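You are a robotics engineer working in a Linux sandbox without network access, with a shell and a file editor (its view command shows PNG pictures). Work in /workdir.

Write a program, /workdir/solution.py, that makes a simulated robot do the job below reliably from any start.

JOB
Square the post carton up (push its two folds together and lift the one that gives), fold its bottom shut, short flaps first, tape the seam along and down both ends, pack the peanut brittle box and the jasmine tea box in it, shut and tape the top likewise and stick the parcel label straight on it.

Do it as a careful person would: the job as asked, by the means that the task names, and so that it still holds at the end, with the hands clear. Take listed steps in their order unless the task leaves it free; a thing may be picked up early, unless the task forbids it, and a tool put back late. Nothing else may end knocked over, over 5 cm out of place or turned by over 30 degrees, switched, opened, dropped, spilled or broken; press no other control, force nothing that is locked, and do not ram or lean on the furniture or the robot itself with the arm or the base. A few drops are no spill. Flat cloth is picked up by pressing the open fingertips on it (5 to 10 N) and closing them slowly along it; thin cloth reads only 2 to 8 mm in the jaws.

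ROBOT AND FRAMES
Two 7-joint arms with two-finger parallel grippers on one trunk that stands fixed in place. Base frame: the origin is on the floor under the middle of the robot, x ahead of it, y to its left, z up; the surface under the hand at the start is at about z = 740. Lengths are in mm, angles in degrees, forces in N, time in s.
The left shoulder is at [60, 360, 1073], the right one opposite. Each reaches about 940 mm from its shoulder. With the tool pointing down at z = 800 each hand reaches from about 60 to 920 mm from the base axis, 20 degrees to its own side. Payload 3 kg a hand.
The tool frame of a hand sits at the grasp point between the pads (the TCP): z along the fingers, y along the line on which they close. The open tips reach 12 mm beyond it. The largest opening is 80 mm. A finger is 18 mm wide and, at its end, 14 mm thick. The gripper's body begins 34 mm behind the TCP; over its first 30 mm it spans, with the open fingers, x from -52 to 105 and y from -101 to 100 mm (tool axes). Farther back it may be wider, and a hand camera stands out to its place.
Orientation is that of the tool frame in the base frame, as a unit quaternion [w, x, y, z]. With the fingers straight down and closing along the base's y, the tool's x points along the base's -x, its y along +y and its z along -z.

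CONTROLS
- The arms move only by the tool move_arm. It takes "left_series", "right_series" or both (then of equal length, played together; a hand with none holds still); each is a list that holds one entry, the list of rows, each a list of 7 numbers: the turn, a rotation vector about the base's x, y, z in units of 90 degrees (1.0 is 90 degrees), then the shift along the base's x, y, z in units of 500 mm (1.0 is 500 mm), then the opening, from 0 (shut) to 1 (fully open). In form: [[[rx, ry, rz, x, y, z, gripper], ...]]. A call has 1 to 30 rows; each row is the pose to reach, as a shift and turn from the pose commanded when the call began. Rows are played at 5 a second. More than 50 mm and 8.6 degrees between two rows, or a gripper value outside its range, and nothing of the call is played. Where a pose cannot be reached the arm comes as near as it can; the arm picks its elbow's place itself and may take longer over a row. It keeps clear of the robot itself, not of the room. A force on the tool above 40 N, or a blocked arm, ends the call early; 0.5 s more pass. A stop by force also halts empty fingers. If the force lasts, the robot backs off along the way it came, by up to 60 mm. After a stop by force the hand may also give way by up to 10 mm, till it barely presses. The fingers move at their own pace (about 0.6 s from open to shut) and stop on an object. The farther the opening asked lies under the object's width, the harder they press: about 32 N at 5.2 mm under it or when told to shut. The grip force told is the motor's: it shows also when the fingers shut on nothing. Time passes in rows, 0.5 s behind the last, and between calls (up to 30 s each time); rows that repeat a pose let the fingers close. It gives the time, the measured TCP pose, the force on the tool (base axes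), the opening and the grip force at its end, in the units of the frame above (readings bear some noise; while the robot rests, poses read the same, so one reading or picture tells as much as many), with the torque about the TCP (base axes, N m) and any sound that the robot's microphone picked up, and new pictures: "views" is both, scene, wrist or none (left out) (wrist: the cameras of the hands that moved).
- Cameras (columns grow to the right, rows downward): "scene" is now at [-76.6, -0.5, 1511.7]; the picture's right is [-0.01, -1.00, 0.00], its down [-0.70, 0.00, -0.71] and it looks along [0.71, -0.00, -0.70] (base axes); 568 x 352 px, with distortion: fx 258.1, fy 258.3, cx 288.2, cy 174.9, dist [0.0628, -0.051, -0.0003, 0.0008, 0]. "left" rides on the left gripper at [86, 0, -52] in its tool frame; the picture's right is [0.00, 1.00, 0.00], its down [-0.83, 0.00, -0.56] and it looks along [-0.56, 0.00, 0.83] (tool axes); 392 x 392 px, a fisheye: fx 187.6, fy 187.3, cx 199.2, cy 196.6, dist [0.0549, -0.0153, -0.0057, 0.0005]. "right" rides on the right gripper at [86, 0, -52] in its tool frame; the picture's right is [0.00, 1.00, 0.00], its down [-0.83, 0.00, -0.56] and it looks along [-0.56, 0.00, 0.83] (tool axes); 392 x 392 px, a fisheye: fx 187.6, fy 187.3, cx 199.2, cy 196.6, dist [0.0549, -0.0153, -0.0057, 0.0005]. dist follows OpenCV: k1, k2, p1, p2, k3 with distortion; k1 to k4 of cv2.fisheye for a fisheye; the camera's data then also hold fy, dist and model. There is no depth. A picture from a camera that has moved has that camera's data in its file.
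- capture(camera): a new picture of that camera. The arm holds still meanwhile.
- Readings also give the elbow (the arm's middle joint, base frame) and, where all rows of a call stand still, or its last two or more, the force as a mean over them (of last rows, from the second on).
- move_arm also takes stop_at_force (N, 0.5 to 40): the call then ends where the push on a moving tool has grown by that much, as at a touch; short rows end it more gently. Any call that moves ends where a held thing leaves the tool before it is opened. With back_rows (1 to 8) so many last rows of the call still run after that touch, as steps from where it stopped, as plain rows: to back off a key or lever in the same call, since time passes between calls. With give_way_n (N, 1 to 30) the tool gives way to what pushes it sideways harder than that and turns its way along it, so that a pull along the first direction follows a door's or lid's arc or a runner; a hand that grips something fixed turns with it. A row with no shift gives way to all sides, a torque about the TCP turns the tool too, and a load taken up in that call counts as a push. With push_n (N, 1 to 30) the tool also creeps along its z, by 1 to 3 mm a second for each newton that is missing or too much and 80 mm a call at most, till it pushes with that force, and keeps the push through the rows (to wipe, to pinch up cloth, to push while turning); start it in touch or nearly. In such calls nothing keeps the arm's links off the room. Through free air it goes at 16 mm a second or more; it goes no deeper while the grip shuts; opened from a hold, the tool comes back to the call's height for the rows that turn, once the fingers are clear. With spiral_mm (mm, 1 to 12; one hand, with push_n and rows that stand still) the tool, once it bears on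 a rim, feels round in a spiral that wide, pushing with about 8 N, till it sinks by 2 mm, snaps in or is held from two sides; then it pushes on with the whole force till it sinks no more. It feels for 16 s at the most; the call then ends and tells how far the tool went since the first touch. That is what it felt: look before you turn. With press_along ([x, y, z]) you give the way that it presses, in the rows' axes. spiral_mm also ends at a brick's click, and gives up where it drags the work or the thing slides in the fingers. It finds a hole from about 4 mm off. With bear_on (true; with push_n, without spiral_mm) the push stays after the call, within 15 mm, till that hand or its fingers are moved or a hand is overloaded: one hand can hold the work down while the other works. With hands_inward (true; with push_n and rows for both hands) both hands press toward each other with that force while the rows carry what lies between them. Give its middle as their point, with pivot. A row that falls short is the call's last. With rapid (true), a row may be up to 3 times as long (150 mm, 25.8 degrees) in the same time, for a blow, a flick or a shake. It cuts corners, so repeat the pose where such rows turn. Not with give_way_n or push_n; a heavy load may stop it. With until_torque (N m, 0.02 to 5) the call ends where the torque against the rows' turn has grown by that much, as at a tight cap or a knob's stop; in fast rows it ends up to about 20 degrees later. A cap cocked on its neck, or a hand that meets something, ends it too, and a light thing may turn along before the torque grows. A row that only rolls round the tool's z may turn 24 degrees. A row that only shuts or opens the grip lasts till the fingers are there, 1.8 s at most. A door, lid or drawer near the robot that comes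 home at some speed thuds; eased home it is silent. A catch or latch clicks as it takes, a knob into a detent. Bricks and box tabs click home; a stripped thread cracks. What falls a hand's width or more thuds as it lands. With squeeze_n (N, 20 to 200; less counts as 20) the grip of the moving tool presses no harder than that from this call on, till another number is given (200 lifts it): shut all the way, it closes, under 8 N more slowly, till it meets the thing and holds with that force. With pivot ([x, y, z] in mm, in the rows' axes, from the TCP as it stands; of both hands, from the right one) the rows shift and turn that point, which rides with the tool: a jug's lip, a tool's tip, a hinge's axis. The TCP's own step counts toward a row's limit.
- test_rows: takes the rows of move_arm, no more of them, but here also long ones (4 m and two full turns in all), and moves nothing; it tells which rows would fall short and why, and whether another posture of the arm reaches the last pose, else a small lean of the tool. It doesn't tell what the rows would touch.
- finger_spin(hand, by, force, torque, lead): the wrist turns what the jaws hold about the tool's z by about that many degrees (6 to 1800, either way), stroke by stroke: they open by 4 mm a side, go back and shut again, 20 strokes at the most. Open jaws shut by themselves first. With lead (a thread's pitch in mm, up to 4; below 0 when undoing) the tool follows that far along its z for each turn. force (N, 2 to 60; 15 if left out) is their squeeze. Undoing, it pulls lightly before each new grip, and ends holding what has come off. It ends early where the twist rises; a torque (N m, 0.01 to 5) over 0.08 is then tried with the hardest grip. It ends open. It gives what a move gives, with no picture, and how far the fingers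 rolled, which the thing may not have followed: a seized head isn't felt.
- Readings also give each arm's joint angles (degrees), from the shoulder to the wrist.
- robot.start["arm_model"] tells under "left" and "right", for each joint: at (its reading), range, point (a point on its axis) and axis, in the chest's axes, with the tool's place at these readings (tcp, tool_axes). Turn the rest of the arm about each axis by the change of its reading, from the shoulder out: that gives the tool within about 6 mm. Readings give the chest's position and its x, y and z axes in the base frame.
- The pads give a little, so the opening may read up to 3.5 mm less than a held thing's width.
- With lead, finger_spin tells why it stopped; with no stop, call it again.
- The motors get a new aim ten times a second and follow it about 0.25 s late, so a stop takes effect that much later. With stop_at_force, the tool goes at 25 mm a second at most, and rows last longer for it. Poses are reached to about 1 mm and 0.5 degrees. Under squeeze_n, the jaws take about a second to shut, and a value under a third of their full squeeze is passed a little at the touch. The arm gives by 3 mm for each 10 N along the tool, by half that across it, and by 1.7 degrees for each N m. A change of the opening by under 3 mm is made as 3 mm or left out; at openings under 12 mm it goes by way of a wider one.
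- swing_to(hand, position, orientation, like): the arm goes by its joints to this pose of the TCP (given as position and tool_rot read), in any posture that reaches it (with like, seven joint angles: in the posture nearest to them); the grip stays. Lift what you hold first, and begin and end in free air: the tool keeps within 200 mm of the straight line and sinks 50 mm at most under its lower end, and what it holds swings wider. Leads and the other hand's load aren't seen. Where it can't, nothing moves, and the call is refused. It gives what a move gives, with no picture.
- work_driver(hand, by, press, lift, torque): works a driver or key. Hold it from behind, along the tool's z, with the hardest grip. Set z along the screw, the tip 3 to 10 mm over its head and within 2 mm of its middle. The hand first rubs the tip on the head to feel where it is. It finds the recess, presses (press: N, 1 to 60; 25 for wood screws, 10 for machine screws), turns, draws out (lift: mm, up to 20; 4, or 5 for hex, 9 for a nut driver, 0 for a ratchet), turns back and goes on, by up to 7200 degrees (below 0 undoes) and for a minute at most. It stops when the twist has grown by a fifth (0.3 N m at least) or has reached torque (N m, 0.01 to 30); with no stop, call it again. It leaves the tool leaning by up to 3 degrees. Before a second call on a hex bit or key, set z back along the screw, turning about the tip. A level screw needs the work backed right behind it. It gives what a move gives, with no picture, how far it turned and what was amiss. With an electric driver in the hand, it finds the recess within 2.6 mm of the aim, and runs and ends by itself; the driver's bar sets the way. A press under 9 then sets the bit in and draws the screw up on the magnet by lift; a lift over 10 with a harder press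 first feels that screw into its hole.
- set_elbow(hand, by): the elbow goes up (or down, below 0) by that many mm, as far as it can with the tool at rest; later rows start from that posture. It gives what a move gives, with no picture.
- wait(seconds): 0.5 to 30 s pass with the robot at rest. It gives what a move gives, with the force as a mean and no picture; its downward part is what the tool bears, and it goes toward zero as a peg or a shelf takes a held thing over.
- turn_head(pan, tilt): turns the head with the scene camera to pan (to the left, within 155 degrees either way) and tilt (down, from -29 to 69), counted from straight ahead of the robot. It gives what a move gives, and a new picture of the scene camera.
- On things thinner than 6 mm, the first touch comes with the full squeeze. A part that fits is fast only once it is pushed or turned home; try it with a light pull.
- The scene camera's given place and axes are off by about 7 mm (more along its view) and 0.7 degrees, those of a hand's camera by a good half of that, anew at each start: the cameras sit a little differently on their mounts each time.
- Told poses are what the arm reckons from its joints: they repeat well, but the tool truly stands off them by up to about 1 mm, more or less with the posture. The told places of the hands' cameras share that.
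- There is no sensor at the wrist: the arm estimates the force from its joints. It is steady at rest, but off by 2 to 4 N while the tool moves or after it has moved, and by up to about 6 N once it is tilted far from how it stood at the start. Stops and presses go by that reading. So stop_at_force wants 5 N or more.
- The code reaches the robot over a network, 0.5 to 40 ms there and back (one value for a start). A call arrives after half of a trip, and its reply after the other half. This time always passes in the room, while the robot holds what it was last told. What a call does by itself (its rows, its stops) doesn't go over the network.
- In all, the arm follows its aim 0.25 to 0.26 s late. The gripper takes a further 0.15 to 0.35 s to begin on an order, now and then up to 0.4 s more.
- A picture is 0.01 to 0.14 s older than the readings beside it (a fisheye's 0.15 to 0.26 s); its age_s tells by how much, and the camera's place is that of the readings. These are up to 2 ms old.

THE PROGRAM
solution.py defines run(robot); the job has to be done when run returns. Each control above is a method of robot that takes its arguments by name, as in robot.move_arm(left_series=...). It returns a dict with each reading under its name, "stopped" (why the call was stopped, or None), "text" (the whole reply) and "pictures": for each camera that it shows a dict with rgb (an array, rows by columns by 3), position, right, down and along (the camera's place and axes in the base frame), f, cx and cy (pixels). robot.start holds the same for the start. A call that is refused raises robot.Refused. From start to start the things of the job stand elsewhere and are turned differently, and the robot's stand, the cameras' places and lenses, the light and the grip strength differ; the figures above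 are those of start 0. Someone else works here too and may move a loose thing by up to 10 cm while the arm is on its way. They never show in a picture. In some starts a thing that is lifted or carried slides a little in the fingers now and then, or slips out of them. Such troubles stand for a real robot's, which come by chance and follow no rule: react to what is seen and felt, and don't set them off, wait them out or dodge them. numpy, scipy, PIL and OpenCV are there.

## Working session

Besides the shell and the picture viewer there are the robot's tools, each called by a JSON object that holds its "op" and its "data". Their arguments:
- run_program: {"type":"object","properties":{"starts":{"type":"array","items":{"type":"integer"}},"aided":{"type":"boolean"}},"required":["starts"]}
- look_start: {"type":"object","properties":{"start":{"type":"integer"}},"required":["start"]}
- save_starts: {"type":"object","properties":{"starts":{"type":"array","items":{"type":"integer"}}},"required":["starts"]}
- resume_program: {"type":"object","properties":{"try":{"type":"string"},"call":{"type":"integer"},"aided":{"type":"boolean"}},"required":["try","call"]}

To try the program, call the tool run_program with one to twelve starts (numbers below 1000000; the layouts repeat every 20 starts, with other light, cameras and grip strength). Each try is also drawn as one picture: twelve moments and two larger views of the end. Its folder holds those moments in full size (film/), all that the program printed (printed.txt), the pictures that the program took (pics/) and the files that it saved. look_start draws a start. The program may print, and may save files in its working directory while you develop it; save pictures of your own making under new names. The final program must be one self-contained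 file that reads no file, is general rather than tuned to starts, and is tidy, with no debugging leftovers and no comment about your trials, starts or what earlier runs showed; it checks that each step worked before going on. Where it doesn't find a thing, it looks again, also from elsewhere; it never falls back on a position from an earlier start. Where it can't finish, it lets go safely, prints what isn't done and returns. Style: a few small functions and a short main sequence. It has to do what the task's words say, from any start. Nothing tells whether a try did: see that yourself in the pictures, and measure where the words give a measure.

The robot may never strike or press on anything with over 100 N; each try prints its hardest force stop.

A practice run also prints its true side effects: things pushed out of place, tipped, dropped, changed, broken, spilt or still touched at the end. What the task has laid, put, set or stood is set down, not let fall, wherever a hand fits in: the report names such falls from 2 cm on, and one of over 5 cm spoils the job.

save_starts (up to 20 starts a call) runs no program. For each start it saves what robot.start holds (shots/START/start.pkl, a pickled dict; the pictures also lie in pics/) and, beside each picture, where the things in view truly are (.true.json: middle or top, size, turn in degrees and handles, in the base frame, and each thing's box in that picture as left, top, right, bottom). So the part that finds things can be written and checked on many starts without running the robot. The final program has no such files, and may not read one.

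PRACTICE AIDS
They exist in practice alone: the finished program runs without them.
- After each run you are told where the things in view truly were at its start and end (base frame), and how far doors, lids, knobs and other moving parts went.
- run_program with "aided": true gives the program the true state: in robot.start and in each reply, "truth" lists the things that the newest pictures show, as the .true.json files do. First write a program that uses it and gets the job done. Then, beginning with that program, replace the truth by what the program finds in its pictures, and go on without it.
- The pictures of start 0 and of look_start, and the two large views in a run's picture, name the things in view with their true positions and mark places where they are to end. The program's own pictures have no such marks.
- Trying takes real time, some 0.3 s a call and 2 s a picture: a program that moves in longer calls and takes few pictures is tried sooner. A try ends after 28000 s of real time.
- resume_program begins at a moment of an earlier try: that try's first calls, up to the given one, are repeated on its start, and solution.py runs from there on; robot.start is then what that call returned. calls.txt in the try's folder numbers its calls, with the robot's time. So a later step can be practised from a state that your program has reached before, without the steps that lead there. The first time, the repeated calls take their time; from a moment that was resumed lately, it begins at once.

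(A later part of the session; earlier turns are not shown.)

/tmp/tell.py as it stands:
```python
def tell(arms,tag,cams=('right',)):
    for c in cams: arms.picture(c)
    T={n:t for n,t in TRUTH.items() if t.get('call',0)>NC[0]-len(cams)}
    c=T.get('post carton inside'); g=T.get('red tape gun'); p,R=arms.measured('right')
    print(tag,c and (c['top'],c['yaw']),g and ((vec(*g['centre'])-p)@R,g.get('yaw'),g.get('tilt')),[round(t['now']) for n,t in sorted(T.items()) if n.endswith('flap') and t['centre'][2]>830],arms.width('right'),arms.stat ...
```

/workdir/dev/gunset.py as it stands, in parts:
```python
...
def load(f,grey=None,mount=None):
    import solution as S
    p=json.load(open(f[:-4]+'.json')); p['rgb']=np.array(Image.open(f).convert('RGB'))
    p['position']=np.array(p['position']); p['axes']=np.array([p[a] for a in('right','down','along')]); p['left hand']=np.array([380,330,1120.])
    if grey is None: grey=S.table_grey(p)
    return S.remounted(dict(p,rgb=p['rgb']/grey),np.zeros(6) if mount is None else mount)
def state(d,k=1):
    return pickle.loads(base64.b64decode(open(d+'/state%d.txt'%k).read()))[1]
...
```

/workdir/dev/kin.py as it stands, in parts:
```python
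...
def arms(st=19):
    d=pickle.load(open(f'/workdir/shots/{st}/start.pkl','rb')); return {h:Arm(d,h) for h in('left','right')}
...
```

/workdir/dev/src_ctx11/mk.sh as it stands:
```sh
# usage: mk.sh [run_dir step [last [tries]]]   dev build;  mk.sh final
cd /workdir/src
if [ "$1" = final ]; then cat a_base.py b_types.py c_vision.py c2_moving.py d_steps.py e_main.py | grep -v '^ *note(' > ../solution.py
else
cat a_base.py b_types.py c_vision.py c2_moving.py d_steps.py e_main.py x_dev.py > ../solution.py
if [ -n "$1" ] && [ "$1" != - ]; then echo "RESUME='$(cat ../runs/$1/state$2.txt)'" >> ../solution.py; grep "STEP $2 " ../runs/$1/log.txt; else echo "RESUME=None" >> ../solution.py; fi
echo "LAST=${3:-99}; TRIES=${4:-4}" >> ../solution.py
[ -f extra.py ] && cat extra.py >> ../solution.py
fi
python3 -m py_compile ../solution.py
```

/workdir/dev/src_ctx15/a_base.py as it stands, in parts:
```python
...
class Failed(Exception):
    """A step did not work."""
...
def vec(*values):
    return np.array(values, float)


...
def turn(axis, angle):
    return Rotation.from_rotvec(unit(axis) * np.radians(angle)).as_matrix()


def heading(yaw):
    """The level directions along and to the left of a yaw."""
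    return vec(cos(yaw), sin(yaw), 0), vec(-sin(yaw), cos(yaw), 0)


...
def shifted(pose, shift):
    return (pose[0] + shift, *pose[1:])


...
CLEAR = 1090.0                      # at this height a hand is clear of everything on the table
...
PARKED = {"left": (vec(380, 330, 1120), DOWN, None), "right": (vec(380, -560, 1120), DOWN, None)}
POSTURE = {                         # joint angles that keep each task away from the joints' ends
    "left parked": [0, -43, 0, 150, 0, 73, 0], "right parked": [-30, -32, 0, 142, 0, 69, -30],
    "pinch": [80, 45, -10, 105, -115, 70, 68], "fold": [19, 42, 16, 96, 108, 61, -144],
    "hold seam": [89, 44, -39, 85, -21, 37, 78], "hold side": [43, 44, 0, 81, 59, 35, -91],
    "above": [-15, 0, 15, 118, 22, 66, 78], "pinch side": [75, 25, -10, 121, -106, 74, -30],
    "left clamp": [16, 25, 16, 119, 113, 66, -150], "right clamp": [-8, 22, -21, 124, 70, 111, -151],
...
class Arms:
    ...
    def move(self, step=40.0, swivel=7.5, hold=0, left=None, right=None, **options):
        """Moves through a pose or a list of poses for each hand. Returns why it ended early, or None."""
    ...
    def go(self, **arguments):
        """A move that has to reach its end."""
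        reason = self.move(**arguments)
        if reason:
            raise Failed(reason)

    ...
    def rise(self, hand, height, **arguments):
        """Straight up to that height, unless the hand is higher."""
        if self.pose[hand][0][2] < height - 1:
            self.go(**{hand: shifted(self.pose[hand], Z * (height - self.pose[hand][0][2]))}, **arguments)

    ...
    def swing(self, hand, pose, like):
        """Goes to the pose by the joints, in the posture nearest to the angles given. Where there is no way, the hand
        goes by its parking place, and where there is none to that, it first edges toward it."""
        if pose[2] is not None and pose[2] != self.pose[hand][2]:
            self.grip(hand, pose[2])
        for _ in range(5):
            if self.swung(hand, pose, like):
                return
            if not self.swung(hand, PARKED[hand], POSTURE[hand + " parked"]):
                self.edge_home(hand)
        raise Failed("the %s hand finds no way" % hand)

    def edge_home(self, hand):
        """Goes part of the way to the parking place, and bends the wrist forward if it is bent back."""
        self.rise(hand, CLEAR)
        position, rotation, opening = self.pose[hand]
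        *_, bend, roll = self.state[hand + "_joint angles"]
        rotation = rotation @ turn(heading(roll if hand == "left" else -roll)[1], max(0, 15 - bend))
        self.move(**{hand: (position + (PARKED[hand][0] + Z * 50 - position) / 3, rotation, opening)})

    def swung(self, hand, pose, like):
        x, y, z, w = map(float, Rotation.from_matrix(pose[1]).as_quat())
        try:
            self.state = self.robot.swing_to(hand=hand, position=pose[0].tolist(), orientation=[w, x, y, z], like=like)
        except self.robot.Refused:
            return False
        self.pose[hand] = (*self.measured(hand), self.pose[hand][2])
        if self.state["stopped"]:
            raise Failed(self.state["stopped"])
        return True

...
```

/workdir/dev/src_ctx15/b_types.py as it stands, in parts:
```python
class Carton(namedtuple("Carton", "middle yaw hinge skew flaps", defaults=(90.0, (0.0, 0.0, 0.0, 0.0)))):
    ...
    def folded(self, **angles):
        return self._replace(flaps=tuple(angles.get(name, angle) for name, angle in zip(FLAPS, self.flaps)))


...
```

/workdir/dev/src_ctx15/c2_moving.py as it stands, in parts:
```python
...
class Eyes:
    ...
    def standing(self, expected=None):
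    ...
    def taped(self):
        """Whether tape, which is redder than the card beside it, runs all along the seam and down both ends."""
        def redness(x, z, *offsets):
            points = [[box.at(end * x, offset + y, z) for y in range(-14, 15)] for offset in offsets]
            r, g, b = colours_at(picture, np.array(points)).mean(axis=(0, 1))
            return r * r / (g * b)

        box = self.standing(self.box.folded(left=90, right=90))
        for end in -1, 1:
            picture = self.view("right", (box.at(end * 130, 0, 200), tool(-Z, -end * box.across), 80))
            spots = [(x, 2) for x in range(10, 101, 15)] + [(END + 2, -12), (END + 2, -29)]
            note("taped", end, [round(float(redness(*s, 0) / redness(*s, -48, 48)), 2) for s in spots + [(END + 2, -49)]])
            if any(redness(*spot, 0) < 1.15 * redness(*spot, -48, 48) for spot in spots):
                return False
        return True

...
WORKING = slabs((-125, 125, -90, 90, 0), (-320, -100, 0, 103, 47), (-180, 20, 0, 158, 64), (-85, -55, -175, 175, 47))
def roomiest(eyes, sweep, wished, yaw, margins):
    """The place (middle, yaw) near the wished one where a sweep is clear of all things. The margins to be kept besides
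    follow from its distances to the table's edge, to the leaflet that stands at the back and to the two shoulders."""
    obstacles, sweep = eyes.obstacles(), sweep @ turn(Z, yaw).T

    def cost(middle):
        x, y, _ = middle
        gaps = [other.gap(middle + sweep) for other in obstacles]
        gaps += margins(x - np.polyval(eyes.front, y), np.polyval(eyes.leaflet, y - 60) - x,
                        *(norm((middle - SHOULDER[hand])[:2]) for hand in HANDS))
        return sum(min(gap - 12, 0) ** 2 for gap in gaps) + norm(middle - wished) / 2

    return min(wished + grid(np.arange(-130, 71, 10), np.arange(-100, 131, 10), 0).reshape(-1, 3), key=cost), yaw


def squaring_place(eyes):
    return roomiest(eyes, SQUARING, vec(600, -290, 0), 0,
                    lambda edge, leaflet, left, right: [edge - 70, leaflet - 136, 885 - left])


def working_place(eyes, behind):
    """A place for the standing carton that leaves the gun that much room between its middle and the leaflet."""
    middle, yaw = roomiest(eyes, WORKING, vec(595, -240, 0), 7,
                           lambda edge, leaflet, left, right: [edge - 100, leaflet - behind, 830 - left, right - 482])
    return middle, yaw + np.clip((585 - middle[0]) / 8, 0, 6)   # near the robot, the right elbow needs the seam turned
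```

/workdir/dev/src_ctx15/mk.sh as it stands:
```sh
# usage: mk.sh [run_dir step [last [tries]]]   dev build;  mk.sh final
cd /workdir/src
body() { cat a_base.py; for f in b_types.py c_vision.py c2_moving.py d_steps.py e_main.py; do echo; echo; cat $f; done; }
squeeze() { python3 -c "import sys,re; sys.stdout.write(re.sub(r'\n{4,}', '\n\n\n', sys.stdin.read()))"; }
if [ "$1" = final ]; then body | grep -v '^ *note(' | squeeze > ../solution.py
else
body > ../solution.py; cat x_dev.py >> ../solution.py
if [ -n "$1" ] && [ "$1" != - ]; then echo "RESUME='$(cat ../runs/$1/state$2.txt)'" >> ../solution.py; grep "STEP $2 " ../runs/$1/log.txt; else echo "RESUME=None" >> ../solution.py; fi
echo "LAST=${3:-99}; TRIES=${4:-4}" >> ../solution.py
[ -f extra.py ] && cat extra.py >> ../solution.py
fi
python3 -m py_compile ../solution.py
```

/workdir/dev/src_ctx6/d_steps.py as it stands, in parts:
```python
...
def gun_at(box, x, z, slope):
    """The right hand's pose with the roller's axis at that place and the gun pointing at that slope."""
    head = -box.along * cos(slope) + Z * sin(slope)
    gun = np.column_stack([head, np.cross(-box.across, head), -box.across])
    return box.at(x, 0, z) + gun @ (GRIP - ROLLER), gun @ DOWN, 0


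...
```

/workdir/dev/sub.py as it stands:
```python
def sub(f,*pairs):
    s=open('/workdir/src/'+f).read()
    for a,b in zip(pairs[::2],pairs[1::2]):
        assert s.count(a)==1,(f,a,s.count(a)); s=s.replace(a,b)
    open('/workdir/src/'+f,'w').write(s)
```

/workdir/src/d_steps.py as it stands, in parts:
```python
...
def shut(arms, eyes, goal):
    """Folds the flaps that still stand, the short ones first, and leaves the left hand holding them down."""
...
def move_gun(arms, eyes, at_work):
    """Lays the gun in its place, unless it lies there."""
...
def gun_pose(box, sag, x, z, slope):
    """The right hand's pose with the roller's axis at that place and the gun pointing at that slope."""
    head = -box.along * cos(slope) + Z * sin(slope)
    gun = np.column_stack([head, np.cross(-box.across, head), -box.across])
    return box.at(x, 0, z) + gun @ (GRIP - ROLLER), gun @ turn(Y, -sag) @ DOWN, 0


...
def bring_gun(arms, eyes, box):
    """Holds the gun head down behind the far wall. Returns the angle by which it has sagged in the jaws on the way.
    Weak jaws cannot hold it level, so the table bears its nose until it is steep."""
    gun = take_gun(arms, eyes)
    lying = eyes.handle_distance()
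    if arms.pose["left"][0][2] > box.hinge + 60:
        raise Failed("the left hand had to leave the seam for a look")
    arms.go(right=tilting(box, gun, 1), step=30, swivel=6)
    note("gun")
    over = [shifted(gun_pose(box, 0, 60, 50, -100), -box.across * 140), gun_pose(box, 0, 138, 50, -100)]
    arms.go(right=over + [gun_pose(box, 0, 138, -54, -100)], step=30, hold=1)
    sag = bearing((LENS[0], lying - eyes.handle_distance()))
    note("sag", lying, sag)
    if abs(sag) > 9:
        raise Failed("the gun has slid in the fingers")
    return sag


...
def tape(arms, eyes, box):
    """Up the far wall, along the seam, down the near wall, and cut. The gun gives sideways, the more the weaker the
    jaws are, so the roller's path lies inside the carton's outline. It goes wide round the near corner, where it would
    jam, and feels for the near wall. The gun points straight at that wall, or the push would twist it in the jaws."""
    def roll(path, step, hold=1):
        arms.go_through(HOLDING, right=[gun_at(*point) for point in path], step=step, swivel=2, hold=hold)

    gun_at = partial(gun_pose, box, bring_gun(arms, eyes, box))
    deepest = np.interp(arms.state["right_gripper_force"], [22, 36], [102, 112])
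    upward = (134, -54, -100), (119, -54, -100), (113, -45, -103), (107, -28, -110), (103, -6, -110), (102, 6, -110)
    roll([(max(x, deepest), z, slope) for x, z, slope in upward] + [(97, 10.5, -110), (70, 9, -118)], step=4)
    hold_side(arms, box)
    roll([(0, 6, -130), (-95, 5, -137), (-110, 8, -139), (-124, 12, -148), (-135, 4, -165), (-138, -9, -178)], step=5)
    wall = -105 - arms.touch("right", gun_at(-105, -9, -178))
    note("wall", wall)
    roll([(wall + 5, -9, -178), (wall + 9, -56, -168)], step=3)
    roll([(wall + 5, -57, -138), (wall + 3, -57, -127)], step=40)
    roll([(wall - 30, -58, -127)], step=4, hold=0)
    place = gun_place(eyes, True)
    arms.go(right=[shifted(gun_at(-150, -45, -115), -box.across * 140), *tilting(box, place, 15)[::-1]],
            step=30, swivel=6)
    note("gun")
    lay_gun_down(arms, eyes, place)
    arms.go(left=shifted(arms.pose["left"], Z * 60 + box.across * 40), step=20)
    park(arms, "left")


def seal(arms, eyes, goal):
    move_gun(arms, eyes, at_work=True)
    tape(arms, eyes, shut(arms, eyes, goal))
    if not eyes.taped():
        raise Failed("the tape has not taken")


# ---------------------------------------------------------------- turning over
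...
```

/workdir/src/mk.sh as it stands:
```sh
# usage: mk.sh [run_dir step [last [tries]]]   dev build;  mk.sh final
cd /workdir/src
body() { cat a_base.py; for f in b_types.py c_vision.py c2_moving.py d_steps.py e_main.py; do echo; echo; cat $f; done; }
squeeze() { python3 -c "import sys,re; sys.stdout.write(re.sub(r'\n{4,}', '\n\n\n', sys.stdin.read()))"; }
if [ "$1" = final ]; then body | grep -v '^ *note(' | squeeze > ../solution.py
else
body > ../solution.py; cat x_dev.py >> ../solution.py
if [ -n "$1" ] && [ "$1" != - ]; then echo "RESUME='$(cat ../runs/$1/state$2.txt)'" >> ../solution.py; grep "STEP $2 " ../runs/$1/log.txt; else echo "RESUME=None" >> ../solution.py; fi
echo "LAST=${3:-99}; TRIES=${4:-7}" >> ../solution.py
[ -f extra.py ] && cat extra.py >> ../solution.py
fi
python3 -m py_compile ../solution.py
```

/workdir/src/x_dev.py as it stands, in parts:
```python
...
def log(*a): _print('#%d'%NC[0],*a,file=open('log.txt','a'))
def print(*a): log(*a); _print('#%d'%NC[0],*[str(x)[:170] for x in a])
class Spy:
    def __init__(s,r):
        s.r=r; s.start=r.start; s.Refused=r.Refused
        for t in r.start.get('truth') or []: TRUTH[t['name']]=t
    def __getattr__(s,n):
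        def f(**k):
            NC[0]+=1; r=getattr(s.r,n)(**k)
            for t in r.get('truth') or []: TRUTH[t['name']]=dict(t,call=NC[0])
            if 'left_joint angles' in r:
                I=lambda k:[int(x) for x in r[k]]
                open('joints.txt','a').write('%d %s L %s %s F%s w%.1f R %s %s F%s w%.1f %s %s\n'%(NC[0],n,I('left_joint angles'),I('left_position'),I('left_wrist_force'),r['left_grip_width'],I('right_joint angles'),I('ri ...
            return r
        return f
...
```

```bash
cd /workdir; cat dev/nearx.sh; head -30 dev/kin.py; grep -E '^#4(5[0-9]|6[0-9]|7[0-9]) ' runs/129_start228/log.txt | cut -c1-170;  grep -E 'taped' runs/129_start223/log.txt; python3 - <<'E'
import pickle
s=pickle.load(open('/workdir/shots/0/start.pkl','rb')); print(s['arm_model']['left']); print([k for k in s])
E
```

```text
# nearx.sh 'python lines for the near wall'
cat /tmp/tell.py > /workdir/src/extra.py
cat >> /workdir/src/extra.py <<EOF
def job(arms,eyes):
    def shot(t):
        s=arms.state; print(t,arms.width('right'),(vec(*s['right_wrist_force'])@turn(Z,eyes.box.yaw)),s['right_moment'][1],(s['stopped'] or '')[:70])
    def exp():
        arms.pose={'left':(*arms.measured('left'),80),'right':(*arms.measured('right'),0)}
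        box=eyes.box=Carton(vec(${BOX:-591.2,-241.1},0),${YAW:-4.8},${HINGE:-BOTTOM_UP},90,(90,)*4); gun_at=partial(gun_pose,box,${SAG:-0})
        def roll(path, step, hold=1, **o):
            arms.move(right=[gun_at(*point) for point in path], step=step, swivel=o.pop('swivel',2), hold=hold, **o); shot(np.round(path[-1]))
        def see(): tell(arms,'t',('scene','right'))
        $1
    for k in range(5): yield 'a',None
    yield 'exp',exp
EOF
cd /workdir/src; sh mk.sh ${RUN:-121_start160} 5 99 1; rm extra.py
import numpy as np, pickle
from scipy.spatial.transform import Rotation as Rot
def _rot(a,t):
    K=np.array([[0,-a[2],a[1]],[a[2],0,-a[0]],[-a[1],a[0],0]]); return np.eye(3)+np.sin(t)*K+(1-np.cos(t))*K@K
class Arm:
    def __init__(s,start,h):
        m=start['arm_model'][h]; A=np.array(start['chest axes']).T; c=np.array(start['chest position'])
        s.at=np.array(m['at']); s.lim=np.array(m['range']); s.pt=np.array(m['point'])@A.T+c; s.ax=np.array(m['axis'])@A.T
        s.ax/=np.linalg.norm(s.ax,axis=1,keepdims=True); s.tcp=A@np.array(m['tcp'])+c; s.R0=Rot.from_matrix(A@np.array(m['tool_axes']).T).as_matrix()
    def fk(s,q):
        R=np.eye(3); t=np.zeros(3); P=[];Ax=[]
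        for i in range(7):
            p=R@s.pt[i]+t; a=R@s.ax[i]; P.append(p); Ax.append(a)
            M=_rot(a,np.radians(q[i]-s.at[i])); R=M@R; t=M@(t-p)+p
        return R@s.tcp+t,R@s.R0,np.array(P),np.array(Ax)
    def ik(s,p,R,q,n=60,gain=.3):
        q=np.array(q,float); mid=s.lim.mean(1); half=(s.lim[:,1]-s.lim[:,0])/2
        for k in range(n):
            pp,RR,P,A=s.fk(q); e=np.r_[(p-pp)/300,Rot.from_matrix(R@RR.T).as_rotvec()]
            J=np.vstack([np.cross(A,pp-P).T/300,A.T])
            Jp=J.T@np.linalg.inv(J@J.T+1e-3*np.eye(6)); z=-gain*((q-mid)/half)**7*(k<n-8)
            dq=Jp@e+(np.eye(7)-Jp@J)@z; dq*=min(1,.3/(np.abs(dq).max()+1e-12))
            q=np.clip(q+np.degrees(dq),s.lim[:,0],s.lim[:,1])
        pp,RR,P,A=s.fk(q)
        return q,np.linalg.norm(p-pp)+np.degrees(Rot.from_matrix(R@RR.T).magnitude())*3
    def margin(s,q): return min((q-s.lim[:,0]).min(),(s.lim[:,1]-q).min())
def arms(st=19):
    d=pickle.load(open(f'/workdir/shots/{st}/start.pkl','rb')); return {h:Arm(d,h) for h in('left','right')}
from scipy.spatial.transform import Slerp
def follow(arm,poses,q):
#451   see card fish [ 593.8 -241.1    6.6   90.    90.    90.    90.    89.9] 1.00 [[595.0, -240.0, -173.0], 90, 90, 90, 90]
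#455   see red fish [ 730.9 -557.8   -3.3] 0.98 
#461 gun (array([-32.5,  17.8,  -1.1]), 90) 22.0 42.6
#462 Backing off: stopped in row 16 (right hand): the force on the tool passed its limit at 40 N (the readings are from after the stop); the commanded pose is now the mea
#477   see red fish [ 832.3 -565.    -3.9] 0.92 [ 832. -564.   -3.]
#479   see red fish [ 834.1 -564.7   -3.7] 0.97 [ 832. -564.   -3.]
#213 taped -1 [2.93, 2.9, 2.82, 2.74, 2.57, 2.39, 2.25, 1.82, 1.83, 1.97]
#216 taped 1 [2.94, 2.9, 2.84, 2.7, 2.53, 2.41, 2.24, 1.66, 1.88, 1.0]
#471 taped -1 [2.89, 2.87, 2.82, 2.74, 2.57, 2.41, 2.25, 1.83, 1.78, 1.7]
#474 taped 1 [2.97, 3.01, 2.91, 2.78, 2.6, 2.39, 2.2, 1.76, 1.6, 1.56]
{'at': [-55.2, 20.85, 11.04, 97.83, -4.43, 61.74, -42.72], 'range': [[-164.0, 164.0], [-99.0, 99.0], [-164.0, 164.0], [6.0, 174.0], [-164.0, 164.0], [-33.0, 179.0], [-209.0, 119.0]], 'point': [[60.0, 360.0, 0.0], [60.0, 360.0, 0.0], [124.2, 452.3, 295.3], [180.3, 505.5, 266.5], [452.9, 766.3, 157.2], [452.9, 766.3, 157.2], [517.5, 826.0, 50.2]], 'axis': [[0.0, 0.0, -1.0], [-0.8212, 0.5707, 0.0], [-0.2031, -0.2922, -0.9345], [-0.7038, 0.7071, -0.0681], [-0.6467, -0.5981, 0.4733], [-0.679, 0.7341, -0.0001], [-0.0003, -0.0001, 1.0]], 'slides': [False, False, False, False, False, False, False], 'tcp': [517.6, 826.0, -49.8], 'tool_axes': [[-1.0, -0.0008, -0.0003], [-0.0008, 1.0, 0.0001], [0.0003, 0.0001, -1.0]]}
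['stopped', 'text', 'time_s', 'left_position', 'left_tool_rot', 'left_wrist_force', 'left_moment', 'left_grip_width', 'left_gripper_force', 'left_joint angles', 'left_elbow', 'right_position', 'right_tool_rot', 'right_wrist_force', 'right_moment', 'right_grip_width', 'right_gripper_force', 'right_joint angles', 'right_elbow', 'chest position', 'chest axes', 'head pan, tilt', 'pictures', 'arm_model']
```

```bash
cd /workdir; python3 - <<'E'
import glob,re,numpy as np
n=0
for d in sorted(glob.glob('runs/1[0-2]*_start*')):
    try: L=open(d+'/log.txt').read().split('\n')
    except: continue
    for l in L:
        m=re.match(r'#(\d+) gun \(array\(\[(.*?)\]\), (\S+)\) (\S+) (\S+)',l)
        if m:
            n+=1; v=np.array(m[2].split(','),float)
            if abs(v[0]+31.5)>4.5 : print(d[5:],l)
print(n)
E
grep -E '^#(48|49|50|51|52)[0-9] ' runs/129_start228/log.txt | cut -c1-120; awk '$1>=463 && $1<=472' runs/129_start228/joints.txt | sed 's/L \[[^R]* R/R/' | cut -c1-150
```

```text
121_start160 #347 gun (array([-45.1,  17.5,   2.4]), 6) 22.0 42.5
121_start160 #411 gun (array([-47.7,  17.8,   1.3]), 5) 22.0 42.2
126_start216 #211 gun (array([-57.3,  17. ,   5. ]), 4) 21.9 32.0
234
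#481   see red fish [ 833.5 -564.6   -3.7] 0.98 [ 832. -564.   -3.]
#492   see red fish [ 728.7 -557.5   -3.9] 0.98 [ 728. -557.   -3.]
#496   see card fish [ 593.9 -238.9    7.1   90.1   90.    90.    90.    89.9] 0.81 [[594.0, -239.0, -173.0], 52, 53, 87
#504   see card fish [ 593.7 -239.4    7.2   90.1   90.    90.    90.    90. ] 1.00 [[594.0, -238.0, -173.0], 90, 90, 90
#508   see red fish [ 729.1 -557.7   -3.8] 0.97 
#513 Backing off: stopped in row 10 (right hand): the held thing left the tool; the commanded pose is now the measured o
#524   see red fish [ 690.7 -574.4    4.2] 1.00 [ 689. -574.    4.]
#526   see red fish [ 690.1 -574.4    3.8] 0.96 [ 689. -574.    4.]
#528   see red fish [ 690.3 -575.     3.9] 0.95 [ 689. -574.    4.]
463 wait R [-21, 47, 20, 82, 68, 91, 41] [735, -222, 1000] F[1, 0, 0] w22.0  
464 move_arm R [-23, 32, 23, 78, 73, 95, 60] [735, -222, 1219] F[0, 0, -5] w22.0  
465 swing_to R [-18, 25, 0, 94, 0, 60, -15] [696, -572, 999] F[2, 1, -4] w22.0  
466 move_arm R [-18, 44, 0, 97, 0, 37, -15] [698, -573, 784] F[0, 0, 0] w22.0  
467 move_arm R [-18, 46, 0, 96, 0, 36, -15] [698, -572, 767] F[2, 0, 0] w22.0 stopped in row 7 (right hand): the force on the tool changed 
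468 move_arm R [-18, 46, 0, 96, 0, 37, -16] [697, -572, 767] F[1, 0, 0] w49.9  
469 move_arm R [-18, 41, 0, 98, 0, 40, -15] [696, -572, 807] F[0, 0, -2] w49.9  
470 move_arm R [-18, 21, 0, 86, 0, 71, -15] [696, -573, 1089] F[0, 0, -1] w49.9  
471 swing_to R [-29, -32, -2, 143, -1, 69, -31] [379, -560, 1120] F[1, 0, 0] w49.9  
472 move_arm R [-29, -32, -2, 142, -1, 69, -31] [380, -560, 1119] F[1, 0, 0] w49.9  
```

```bash
cd /workdir; cat > solution.py <<'E'
def run(robot):
    print(robot.start['text'][:1500])
    for c in 'scene','right': robot.capture(camera=c)
E
```

```text
(no output)
```

{"op": "resume_program", "data": {"try": "129_start229", "call": 461, "aided": true}}

```text
start 229: the program ran to its end; ended at 927 s after 2 calls; force stops 0; side effects: pc carton back top is still touched; pc gun is still touched; picture: runs/130_start229/film.png
truly, at the start (base frame, mm): post carton middle [569.0, -109.0, 742.0], turned -100.0 degrees; peanut brittle box middle [418.0, 150.0, 758.0], turned 177.0 degrees; post carton inside top [525.0, -101.0, 818.0], turned -100.0 degrees; jasmine tea box middle [502.0, 292.0, 760.0], turned -157.0 degrees; parcel label middle [584.0, 135.0, 815.0], turned -94.0 degrees; post carton back top flap middle [630.0, -272.0, 751.0], turned to 0.0 degrees (shut 90.0, open 0.0); post carton back wall middle [542.0, -256.0, 751.0], turned to 178.0 degrees (shut 90.0, open 0.0); leaflet middle [824.0, -150.0, 873.0], turned -92.0 degrees; post carton front top flap middle [656.0, -125.0, 742.0], turned to 0.0 degrees (shut 90.0, open 0.0); label feeder middle [609.0, 134.0, 777.0], turned -94.0 degrees; post carton left top flap middle [659.0, -90.0, 748.0], turned to 0.0 degrees (shut 90.0, open 0.0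); post carton back bottom flap middle [455.0, -241.0, 751.0], turned to 0.0 degrees (shut 90.0, open 0.0); post carton left wall middle [575.0, -74.0, 748.0], turned to 2.0 degrees (shut 90.0, open 0.0); red tape gun middle [499.0, -435.0, 769.0], turned -6.0 degrees; post carton front bottom flap middle [482.0, -93.0, 742.0], turned to 0.0 degrees (shut 90.0, open 0.0); post carton left bottom flap middle [492.0, -59.0, 748.0], turned to 0.0 degrees (shut 90.0, open 0.0)
truly, at the end (base frame, mm): post carton middle [549.0, -292.0, 792.0], turned -169.0 degrees; peanut brittle box middle [534.0, -217.0, 761.0], turned 101.0 degrees; post carton inside top [534.0, -217.0, 748.0], turned -169.0 degrees; jasmine tea box middle [534.0, -218.0, 799.0], turned -79.0 degrees; parcel label middle [584.0, 135.0, 815.0], turned -94.0 degrees; post carton back top flap middle [526.0, -178.0, 843.0], turned to 90.3 degrees (shut 90.0, open 0.0); red tape gun middle [270.0, -265.0, 894.0], turned 11.0 degrees; post carton back wall middle [519.0, -141.0, 792.0], turned to 90.2 degrees (shut 90.0, open 0.0); post carton left top flap middle [606.0, -203.0, 839.0], turned to 90.0 degrees (shut 90.0, open 0.0); post carton front top flap middle [541.0, -254.0, 843.0], turned to 90.3 degrees (shut 90.0, open 0.0); post carton right top flap middle [462.0, -230.0, 839.0], turned to 90.0 degrees (shut 90.0, open 0.0); post carton back bottom flap middle [526.0, -179.0, 742.0], turned to 90.0 degrees (shut 90.0, open 0.0); post carton left wall middle [644.0, -195.0, 792.0], turned to 89.8 degrees (shut 90.0, open 0.0); post carton left bottom flap middle [606.0, -203.0, 745.0], turned to 89.7 degrees (shut 90.0, open 0.0); post carton right wall middle [424.0, -237.0, 792.0], turned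 to 89.8 degrees (shut 90.0, open 0.0); post carton front bottom flap middle [541.0, -254.0, 742.0], turned to 90.0 degrees (shut 90.0, open 0.0)
truly, parts that move: post carton back top flap turns from 90 (shut) to 0 (open) degrees: 0 at the start, -61.5 to 90.3 on the way, 90.3 at the end; post carton back wall turns from 90 (shut) to 0 (open) degrees: 178 at the start, 46.8 to 178 on the way, 90.2 at the end; post carton front top flap turns from 90 (shut) to 0 (open) degrees: 0 at the start, -63.1 to 90.3 on the way, 90.3 at the end; post carton left top flap turns from 90 (shut) to 0 (open) degrees: 0 at the start, 0 to 122.1 on the way, 90 at the end; post carton back bottom flap turns from 90 (shut) to 0 (open) degrees: 0 at the start, -2.1 to 90.3 on the way, 90 at the end; post carton left wall turns from 90 (shut) to 0 (open) degrees: 2 at the start, 2 to 133.2 on the way, 89.8 at the end; post carton front bottom flap turns from 90 (shut) to 0 (open) degrees: 0 at the start, -1.5 to 90.3 on the way, 90 at the end; post carton left bottom flap turns from 90 (shut) to 0 (open) degrees: 0 at the start, 0 to 122.6 on the way, 89.7 at the end
time_s: 927.0
left_position: [531.5, -153.4, 859.1]
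left_tool_rot: [0.299, 0.588, 0.71, -0.247]
left_wrist_force: [-1.6, -0.6, 22.3]
left_still pressing with: 22
left_moment: [-0.67, -0.17, 0.04]
left_grip_width: 80.2
left_gripper_force: 0.1
left_joint angles: [44.8, 35.7, 3.4, 105.4, 94.3, 20.6, -119.3]
left_elbow: [235.0, 178.8, 1281.1]
right_position: [228.8, -273.2, 879.9]
right_tool_rot: [-0.093, -0.046, 0.705, 0.702]
right_wrist_force: [-4.1, 0.9, -5.5]
right_moment: [-0.33, 0.29, -0.61]
right_grip_width: 22.0
right_gripper_force: 27.1
right_joint angles: [-42.6, 16.5, 12.2, 165.5, 47.9, 86.4, -85.2]
right_elbow: [194.9, -459.8, 1353.1]
right hand out of reach, approached as far as the arm can: row 22 (row 22: the arm would meet the robot's body; short by 7.0 mm and 2.0 degrees)
right joints allow a turn about the tool's z of: [30.0, 0.0]
chest position: [-0.4, 0.3, 1072.9]
chest axes: [[1.0, 0.0, 0.0004], [0.0, 1.0, -0.0002], [-0.0004, 0.0002, 1.0]]
head pan, tilt: [-9.9, 47.0]
```

{"op": "resume_program", "data": {"try": "129_start228", "call": 462, "aided": true}}

```text
start 228: the program ran to its end; ended at 927 s after 2 calls; force stops 1, the hardest at 40 N; side effects: pc carton back top is still touched; pc carton front top is still touched; pc gun is still touched; picture: runs/131_start228/film.png
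truly, at the start (base frame, mm): post carton middle [569.0, -179.0, 742.0], turned -102.0 degrees; peanut brittle box middle [481.0, 60.0, 758.0], turned -27.0 degrees; post carton inside top [526.0, -170.0, 818.0], turned -102.0 degrees; jasmine tea box middle [609.0, 204.0, 760.0], turned -36.0 degrees; parcel label middle [742.0, 23.0, 815.0], turned -89.0 degrees; post carton back bottom flap middle [451.0, -307.0, 751.0], turned to 0.0 degrees (shut 90.0, open 0.0); label feeder middle [768.0, 23.0, 777.0], turned -89.0 degrees; post carton back wall middle [538.0, -325.0, 751.0], turned to 178.0 degrees (shut 90.0, open 0.0); post carton front bottom flap middle [483.0, -160.0, 742.0], turned to 0.0 degrees (shut 90.0, open 0.0); post carton left bottom flap middle [494.0, -127.0, 748.0], turned to 0.0 degrees (shut 90.0, open 0.0); post carton back top flap middle [625.0, -344.0, 751.0], turned to 0.0 degrees (shut 90.0, open 0.0); post carton left wall middle [577.0, -144.0, 748.0], turned to 2.0 degrees (shut 90.0, open 0.0); post carton front top flap middle [656.0, -197.0, 742.0], turned to 0.0 degrees (shut 90.0, open 0.0); post carton left top flap middle [660.0, -162.0, 748.0], turned to 0.0 degrees (shut 90.0, open 0.0)
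truly, at the end (base frame, mm): post carton middle [605.0, -314.0, 792.0], turned -173.0 degrees; peanut brittle box middle [595.0, -237.0, 761.0], turned -83.0 degrees; post carton inside top [595.0, -238.0, 748.0], turned -173.0 degrees; jasmine tea box middle [595.0, -240.0, 799.0], turned -83.0 degrees; parcel label middle [742.0, 23.0, 815.0], turned -89.0 degrees; post carton right top flap middle [522.0, -248.0, 839.0], turned to 89.6 degrees (shut 90.0, open 0.0); post carton front top flap middle [600.0, -277.0, 845.0], turned to 87.3 degrees (shut 90.0, open 0.0); post carton right wall middle [484.0, -253.0, 792.0], turned to 89.8 degrees (shut 90.0, open 0.0); post carton back top flap middle [590.0, -200.0, 844.0], turned to 88.0 degrees (shut 90.0, open 0.0); post carton right bottom flap middle [522.0, -248.0, 745.0], turned to 89.7 degrees (shut 90.0, open 0.0); post carton back wall middle [585.0, -162.0, 792.0], turned to 90.2 degrees (shut 90.0, open 0.0); post carton front bottom flap middle [600.0, -277.0, 742.0], turned to 90.0 degrees (shut 90.0, open 0.0); post carton left top flap middle [668.0, -229.0, 839.0], turned to 89.6 degrees (shut 90.0, open 0.0); post carton back bottom flap middle [590.0, -200.0, 742.0], turned to 90.0 degrees (shut 90.0, open 0.0); red tape gun middle [783.0, -280.0, 890.0], turned -63.0 degrees; post carton left bottom flap middle [668.0, -229.0, 745.0], turned to 89.7 degrees (shut 90.0, open 0.0)
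truly, parts that move: post carton back bottom flap turns from 90 (shut) to 0 (open) degrees: 0 at the start, -2.1 to 90.3 on the way, 90 at the end; post carton back wall turns from 90 (shut) to 0 (open) degrees: 178 at the start, 46.8 to 178 on the way, 90.2 at the end; post carton front bottom flap turns from 90 (shut) to 0 (open) degrees: 0 at the start, -1.5 to 90.3 on the way, 90 at the end; post carton left bottom flap turns from 90 (shut) to 0 (open) degrees: 0 at the start, 0 to 119.8 on the way, 89.7 at the end; post carton back top flap turns from 90 (shut) to 0 (open) degrees: 0 at the start, -61.8 to 90.3 on the way, 88 at the end; post carton left wall turns from 90 (shut) to 0 (open) degrees: 2 at the start, 2 to 133.2 on the way, 89.8 at the end; post carton front top flap turns from 90 (shut) to 0 (open) degrees: 0 at the start, -62.7 to 90.3 on the way, 87.3 at the end; post carton left top flap turns from 90 (shut) to 0 (open) degrees: 0 at the start, 0 to 123 on the way, 89.6 at the end
time_s: 927.1
left_position: [527.1, -252.0, 861.4]
left_tool_rot: [0.424, -0.052, 0.904, 0.021]
left_wrist_force: [-1.8, 0.3, 6.4]
left_moment: [-0.14, 0.01, -0.23]
left_grip_width: 40.0
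left_gripper_force: 0.2
left_joint angles: [91.1, 59.4, -43.3, 86.1, -24.2, 30.9, 96.3]
left_elbow: [111.0, 56.2, 1182.0]
right_position: [736.0, -222.4, 1000.8]
right_tool_rot: [-0.474, 0.422, 0.582, 0.508]
right_wrist_force: [1.5, 0.7, -0.6]
right_moment: [-0.23, 0.14, 0.16]
right_grip_width: 22.0
right_gripper_force: 43.2
right_joint angles: [-21.0, 47.6, 20.3, 82.6, 68.1, 91.0, 42.0]
right_elbow: [337.1, -435.9, 1229.1]
right joints allow a turn about the tool's z of: [70.0, -280.0]
chest position: [0.1, -0.2, 1073.1]
chest axes: [[1.0, 0.0, 0.0001], [0.0, 1.0, 0.0], [-0.0001, 0.0, 1.0]]
head pan, tilt: [-10.0, 47.1]
stops so far: 1, the hardest at 40 N
stopped in row 16 (right hand): the force on the tool passed its limit at 40 N (the readings are from after the stop); the commanded pose is now the measured one
```

```bash
cd /workdir/dev; python3 - <<'E'
from sub import sub
sub('a_base.py','''        goes by its parking place, and where there is none to that, it first edges toward it."""''',
'''        goes by its parking place, and where the swing to that is too wide, it first goes part of it."""''',
'''    def edge_home(self, hand):
        """Goes part of the way to the parking place, and bends the wrist forward if it is bent back."""
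        self.rise(hand, CLEAR)
        position, rotation, opening = self.pose[hand]
        *_, bend, roll = self.state[hand + "_joint angles"]
        rotation = rotation @ turn(heading(roll if hand == "left" else -roll)[1], max(0, 15 - bend))
        self.move(**{hand: (position + (PARKED[hand][0] + Z * 50 - position) / 3, rotation, opening)})
''','''    def edge_home(self, hand):
        """Turns each joint part of the way to its parked angle, and keeps the hand high."""
        now = vec(*self.state[hand + "_joint angles"])
        for share in 1 / 2, 1 / 4, 1 / 8:
            angles = now + (POSTURE[hand + " parked"] - now) * share
            position, rotation = self.reached(hand, angles)
            position[2] = max(position[2], self.pose[hand][0][2], CLEAR)
            if self.swung(hand, (position, rotation), angles.tolist()):
                return

    def reached(self, hand, angles):
        """The hand's position and rotation at these joint angles."""
        model = self.robot.start["arm_model"][hand]
        position, rotation = vec(*model["tcp"]), np.transpose(model["tool_axes"])
        for point, axis, change in reversed([*zip(model["point"], model["axis"], angles - model["at"])]):
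            position, rotation = point + turn(axis, change) @ (position - point), turn(axis, change) @ rotation
        return position + self.state["chest position"], rotation
''')
sub('d_steps.py','''    over = [shifted(gun_pose(box, 0, 60, 50, -100), -box.across * 140), gun_pose(box, 0, 138, 50, -100)]
    arms.go(right=over + [gun_pose(box, 0, 138, -54, -100)], step=30, hold=1)
''','''    arms.go(right=[shifted(gun_pose(box, 0, 60, 50, -100), -box.across * 140), gun_pose(box, 0, 138, 50, -100)],
            step=30)
    arms.go(right=gun_pose(box, 0, 138, -54, -100), step=10, hold=1, stop_at_force=15)
''',
'''    roll([(0, 6, -130), (-95, 5, -137), (-110, 8, -139), (-124, 12, -148), (-135, 4, -165), (-138, -9, -178)], step=5)
''','''    roll([(0, 6, -130), (-95, 5, -137), (-110, 8, -139), (-124, 12, -148), (-135, 4, -165)], step=5, hold=0)
    arms.move(right=gun_at(-138, -9, -178), step=5, swivel=2, hold=1)       # as far as the robot's body lets it
''',
'''    move_gun(arms, eyes, at_work=True)
    tape(arms, eyes, shut(arms, eyes, goal))
    if not eyes.taped():
        raise Failed("the tape has not taken")
''','''    move_gun(arms, eyes, at_work=True)
    if not eyes.taped():
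        tape(arms, eyes, shut(arms, eyes, goal))
        if not eyes.taped():
            raise Failed("the tape has not taken")
''')
sub('c2_moving.py','''        box = self.standing(self.box.folded(left=90, right=90))
        for end in -1, 1:
''','''        if min(self.box.flaps) < 75:
            return False
        box = self.standing(self.box.folded(left=90, right=90))
        for end in -1, 1:
''',
'''    follow from its distances to the table's edge, to the leaflet that stands at the back and to the two shoulders."""''',
'''    follow from its distances to the robot, the table's edge, the leaflet that stands at the back and the shoulders."""''',
'''gaps += margins(x - np.polyval''','''gaps += margins(x, x - np.polyval''',
'''lambda edge, leaflet, left, right: [edge - 70,''','''lambda robot, edge, leaflet, left, right: [edge - 70,''',
'''    middle, yaw = roomiest(eyes, WORKING, vec(595, -240, 0), 7,
                           lambda edge, leaflet, left, right: [edge - 100, leaflet - behind, 830 - left, right - 482])
''','''    def margins(robot, edge, leaflet, left, right):
        return [robot - 523, edge - 100, leaflet - behind, 830 - left, right - 482]

    middle, yaw = roomiest(eyes, WORKING, vec(595, -240, 0), 7, margins)
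''')
sub('x_dev.py','''        s.r=r; s.start=r.start; s.Refused=r.Refused
''','''        s.r=r; s.start=r.start; s.Refused=r.Refused
        if 'arm_model' not in s.start: s.start['arm_model']=MODEL
''')
import pickle
m=pickle.load(open('/workdir/shots/0/start.pkl','rb'))['arm_model']
s=open('/workdir/src/x_dev.py').read().replace('class Spy:','MODEL=%r\nclass Spy:'%m); open('/workdir/src/x_dev.py','w').write(s)
E
cd ../src; sh mk.sh 129_start227 15
```

```text
#502 STEP 15 take the label
```

{"op": "resume_program", "data": {"try": "129_start227", "call": 502, "aided": true}}

```text
start 227: the program ran to its end; ended at 1143 s after 91 calls; force stops 0; side effects: none; picture: runs/132_start227/film.png
truly, at the start (base frame, mm): post carton middle [584.0, -109.0, 742.0], turned -74.0 degrees; peanut brittle box middle [597.0, 151.0, 758.0], turned -131.0 degrees; post carton inside top [541.0, -121.0, 818.0], turned -74.0 degrees; jasmine tea box middle [573.0, 309.0, 760.0], turned 90.0 degrees; parcel label middle [772.0, 175.0, 815.0], turned -118.0 degrees; post carton back wall middle [624.0, -253.0, 751.0], turned to 178.0 degrees (shut 90.0, open 0.0); post carton left wall middle [575.0, -75.0, 748.0], turned to 2.0 degrees (shut 90.0, open 0.0); post carton back bottom flap middle [539.0, -277.0, 751.0], turned to 0.0 degrees (shut 90.0, open 0.0); post carton back top flap middle [710.0, -230.0, 751.0], turned to 0.0 degrees (shut 90.0, open 0.0); post carton front bottom flap middle [499.0, -133.0, 742.0], turned to 0.0 degrees (shut 90.0, open 0.0); post carton front top flap middle [670.0, -85.0, 742.0], turned to 0.0 degrees (shut 90.0, open 0.0); post carton left bottom flap middle [493.0, -98.0, 748.0], turned to 0.0 degrees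 (shut 90.0, open 0.0); post carton left top flap middle [657.0, -52.0, 748.0], turned to 0.0 degrees (shut 90.0, open 0.0); label feeder middle [795.0, 163.0, 777.0], turned -118.0 degrees; red tape gun middle [705.0, -451.0, 769.0], turned 7.0 degrees
truly, at the end (base frame, mm): post carton middle [610.0, -309.0, 792.0], turned -172.0 degrees; parcel label middle [598.0, -206.0, 845.0], turned -83.0 degrees; post carton right top flap middle [527.0, -242.0, 839.0], turned to 89.8 degrees (shut 90.0, open 0.0)
truly, parts that move: post carton back wall turns from 90 (shut) to 0 (open) degrees: 178 at the start, 46.8 to 178 on the way, 90.2 at the end; post carton left wall turns from 90 (shut) to 0 (open) degrees: 2 at the start, 2 to 133.2 on the way, 89.8 at the end; post carton back bottom flap turns from 90 (shut) to 0 (open) degrees: 0 at the start, -2.1 to 90.3 on the way, 90 at the end; post carton back top flap turns from 90 (shut) to 0 (open) degrees: 0 at the start, -61.5 to 90.3 on the way, 90.1 at the end; post carton front bottom flap turns from 90 (shut) to 0 (open) degrees: 0 at the start, -1.5 to 90.3 on the way, 90 at the end; post carton front top flap turns from 90 (shut) to 0 (open) degrees: 0 at the start, -62.1 to 90.3 on the way, 90.1 at the end; post carton left bottom flap turns from 90 (shut) to 0 (open) degrees: 0 at the start, 0 to 120.9 on the way, 89.7 at the end; post carton left top flap turns from 90 (shut) to 0 (open) degrees: 0 at the start, 0 to 123.4 on the way, 89.8 at the end
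#593 DONE 1143.2
```

```bash
cd /workdir; awk '$1>=505 && $1<=530' runs/132_start227/joints.txt | sed 's/ R \[.*w[0-9.]* / /' | cut -c1-150; tail -3 runs/132_start227/log.txt | cut -c1-200
```

```text
506 move_arm L [24, 13, -10, 110, 3, 48, -2] [670, 199, 1018] F[2, 1, 0] w43.9  
507 swing_to L [-26, 32, 32, 106, -133, -8, 13] [688, 219, 941] F[0, -1, 0] w43.9  
508 move_arm L [-31, 50, 39, 102, -144, 2, 12] [701, 212, 831] F[0, 0, 0] w43.9  
509 move_arm L [-23, 51, 32, 94, -137, 0, 8] [732, 196, 831] F[0, -2, 0] w43.9  
510 move_arm L [-24, 51, 34, 94, -138, 0, 9] [734, 196, 840] F[1, 1, 16] w0.5  
512 move_arm L [-21, 39, 28, 100, -130, -6, 9] [716, 204, 901] F[0, 1, 0] w0.2  
513 move_arm L [3, 27, -1, 96, -126, -23, 20] [716, 205, 1000] F[0, -1, 1] w0.2  
516 move_arm L [6, 24, -1, 83, -148, -32, 46] [716, 203, 1090] F[0, 0, 0] w0.2  
521 swing_to L [2, 16, 3, 91, -136, -18, 45] [733, 190, 1164] F[1, 0, 0] w0.2  
526 swing_to L [3, 9, 1, 97, -120, -7, 42] [739, 202, 1225] F[0, 2, 0] w0.2  
530 swing_to L [5, -3, -1, 111, -90, 12, 31] [719, 274, 1294] F[0, 1, 0] w0.2  
#591 label (np.float64(2.583452987532675), np.float64(26.81646023224712), np.float64(-0.14501115147948695))
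#591 STEP 18 clear the hands
#593 DONE 1143.2
```

```bash
cd /workdir/dev; python3 - <<'E'
from sub import sub
sub('a_base.py','''        for _ in range(5):
            if self.swung(hand, pose, like):''','''        for _ in range(8):
            if self.swung(hand, pose, like):''')
E
cd ../src; sh mk.sh
```

```text
(no output)
```

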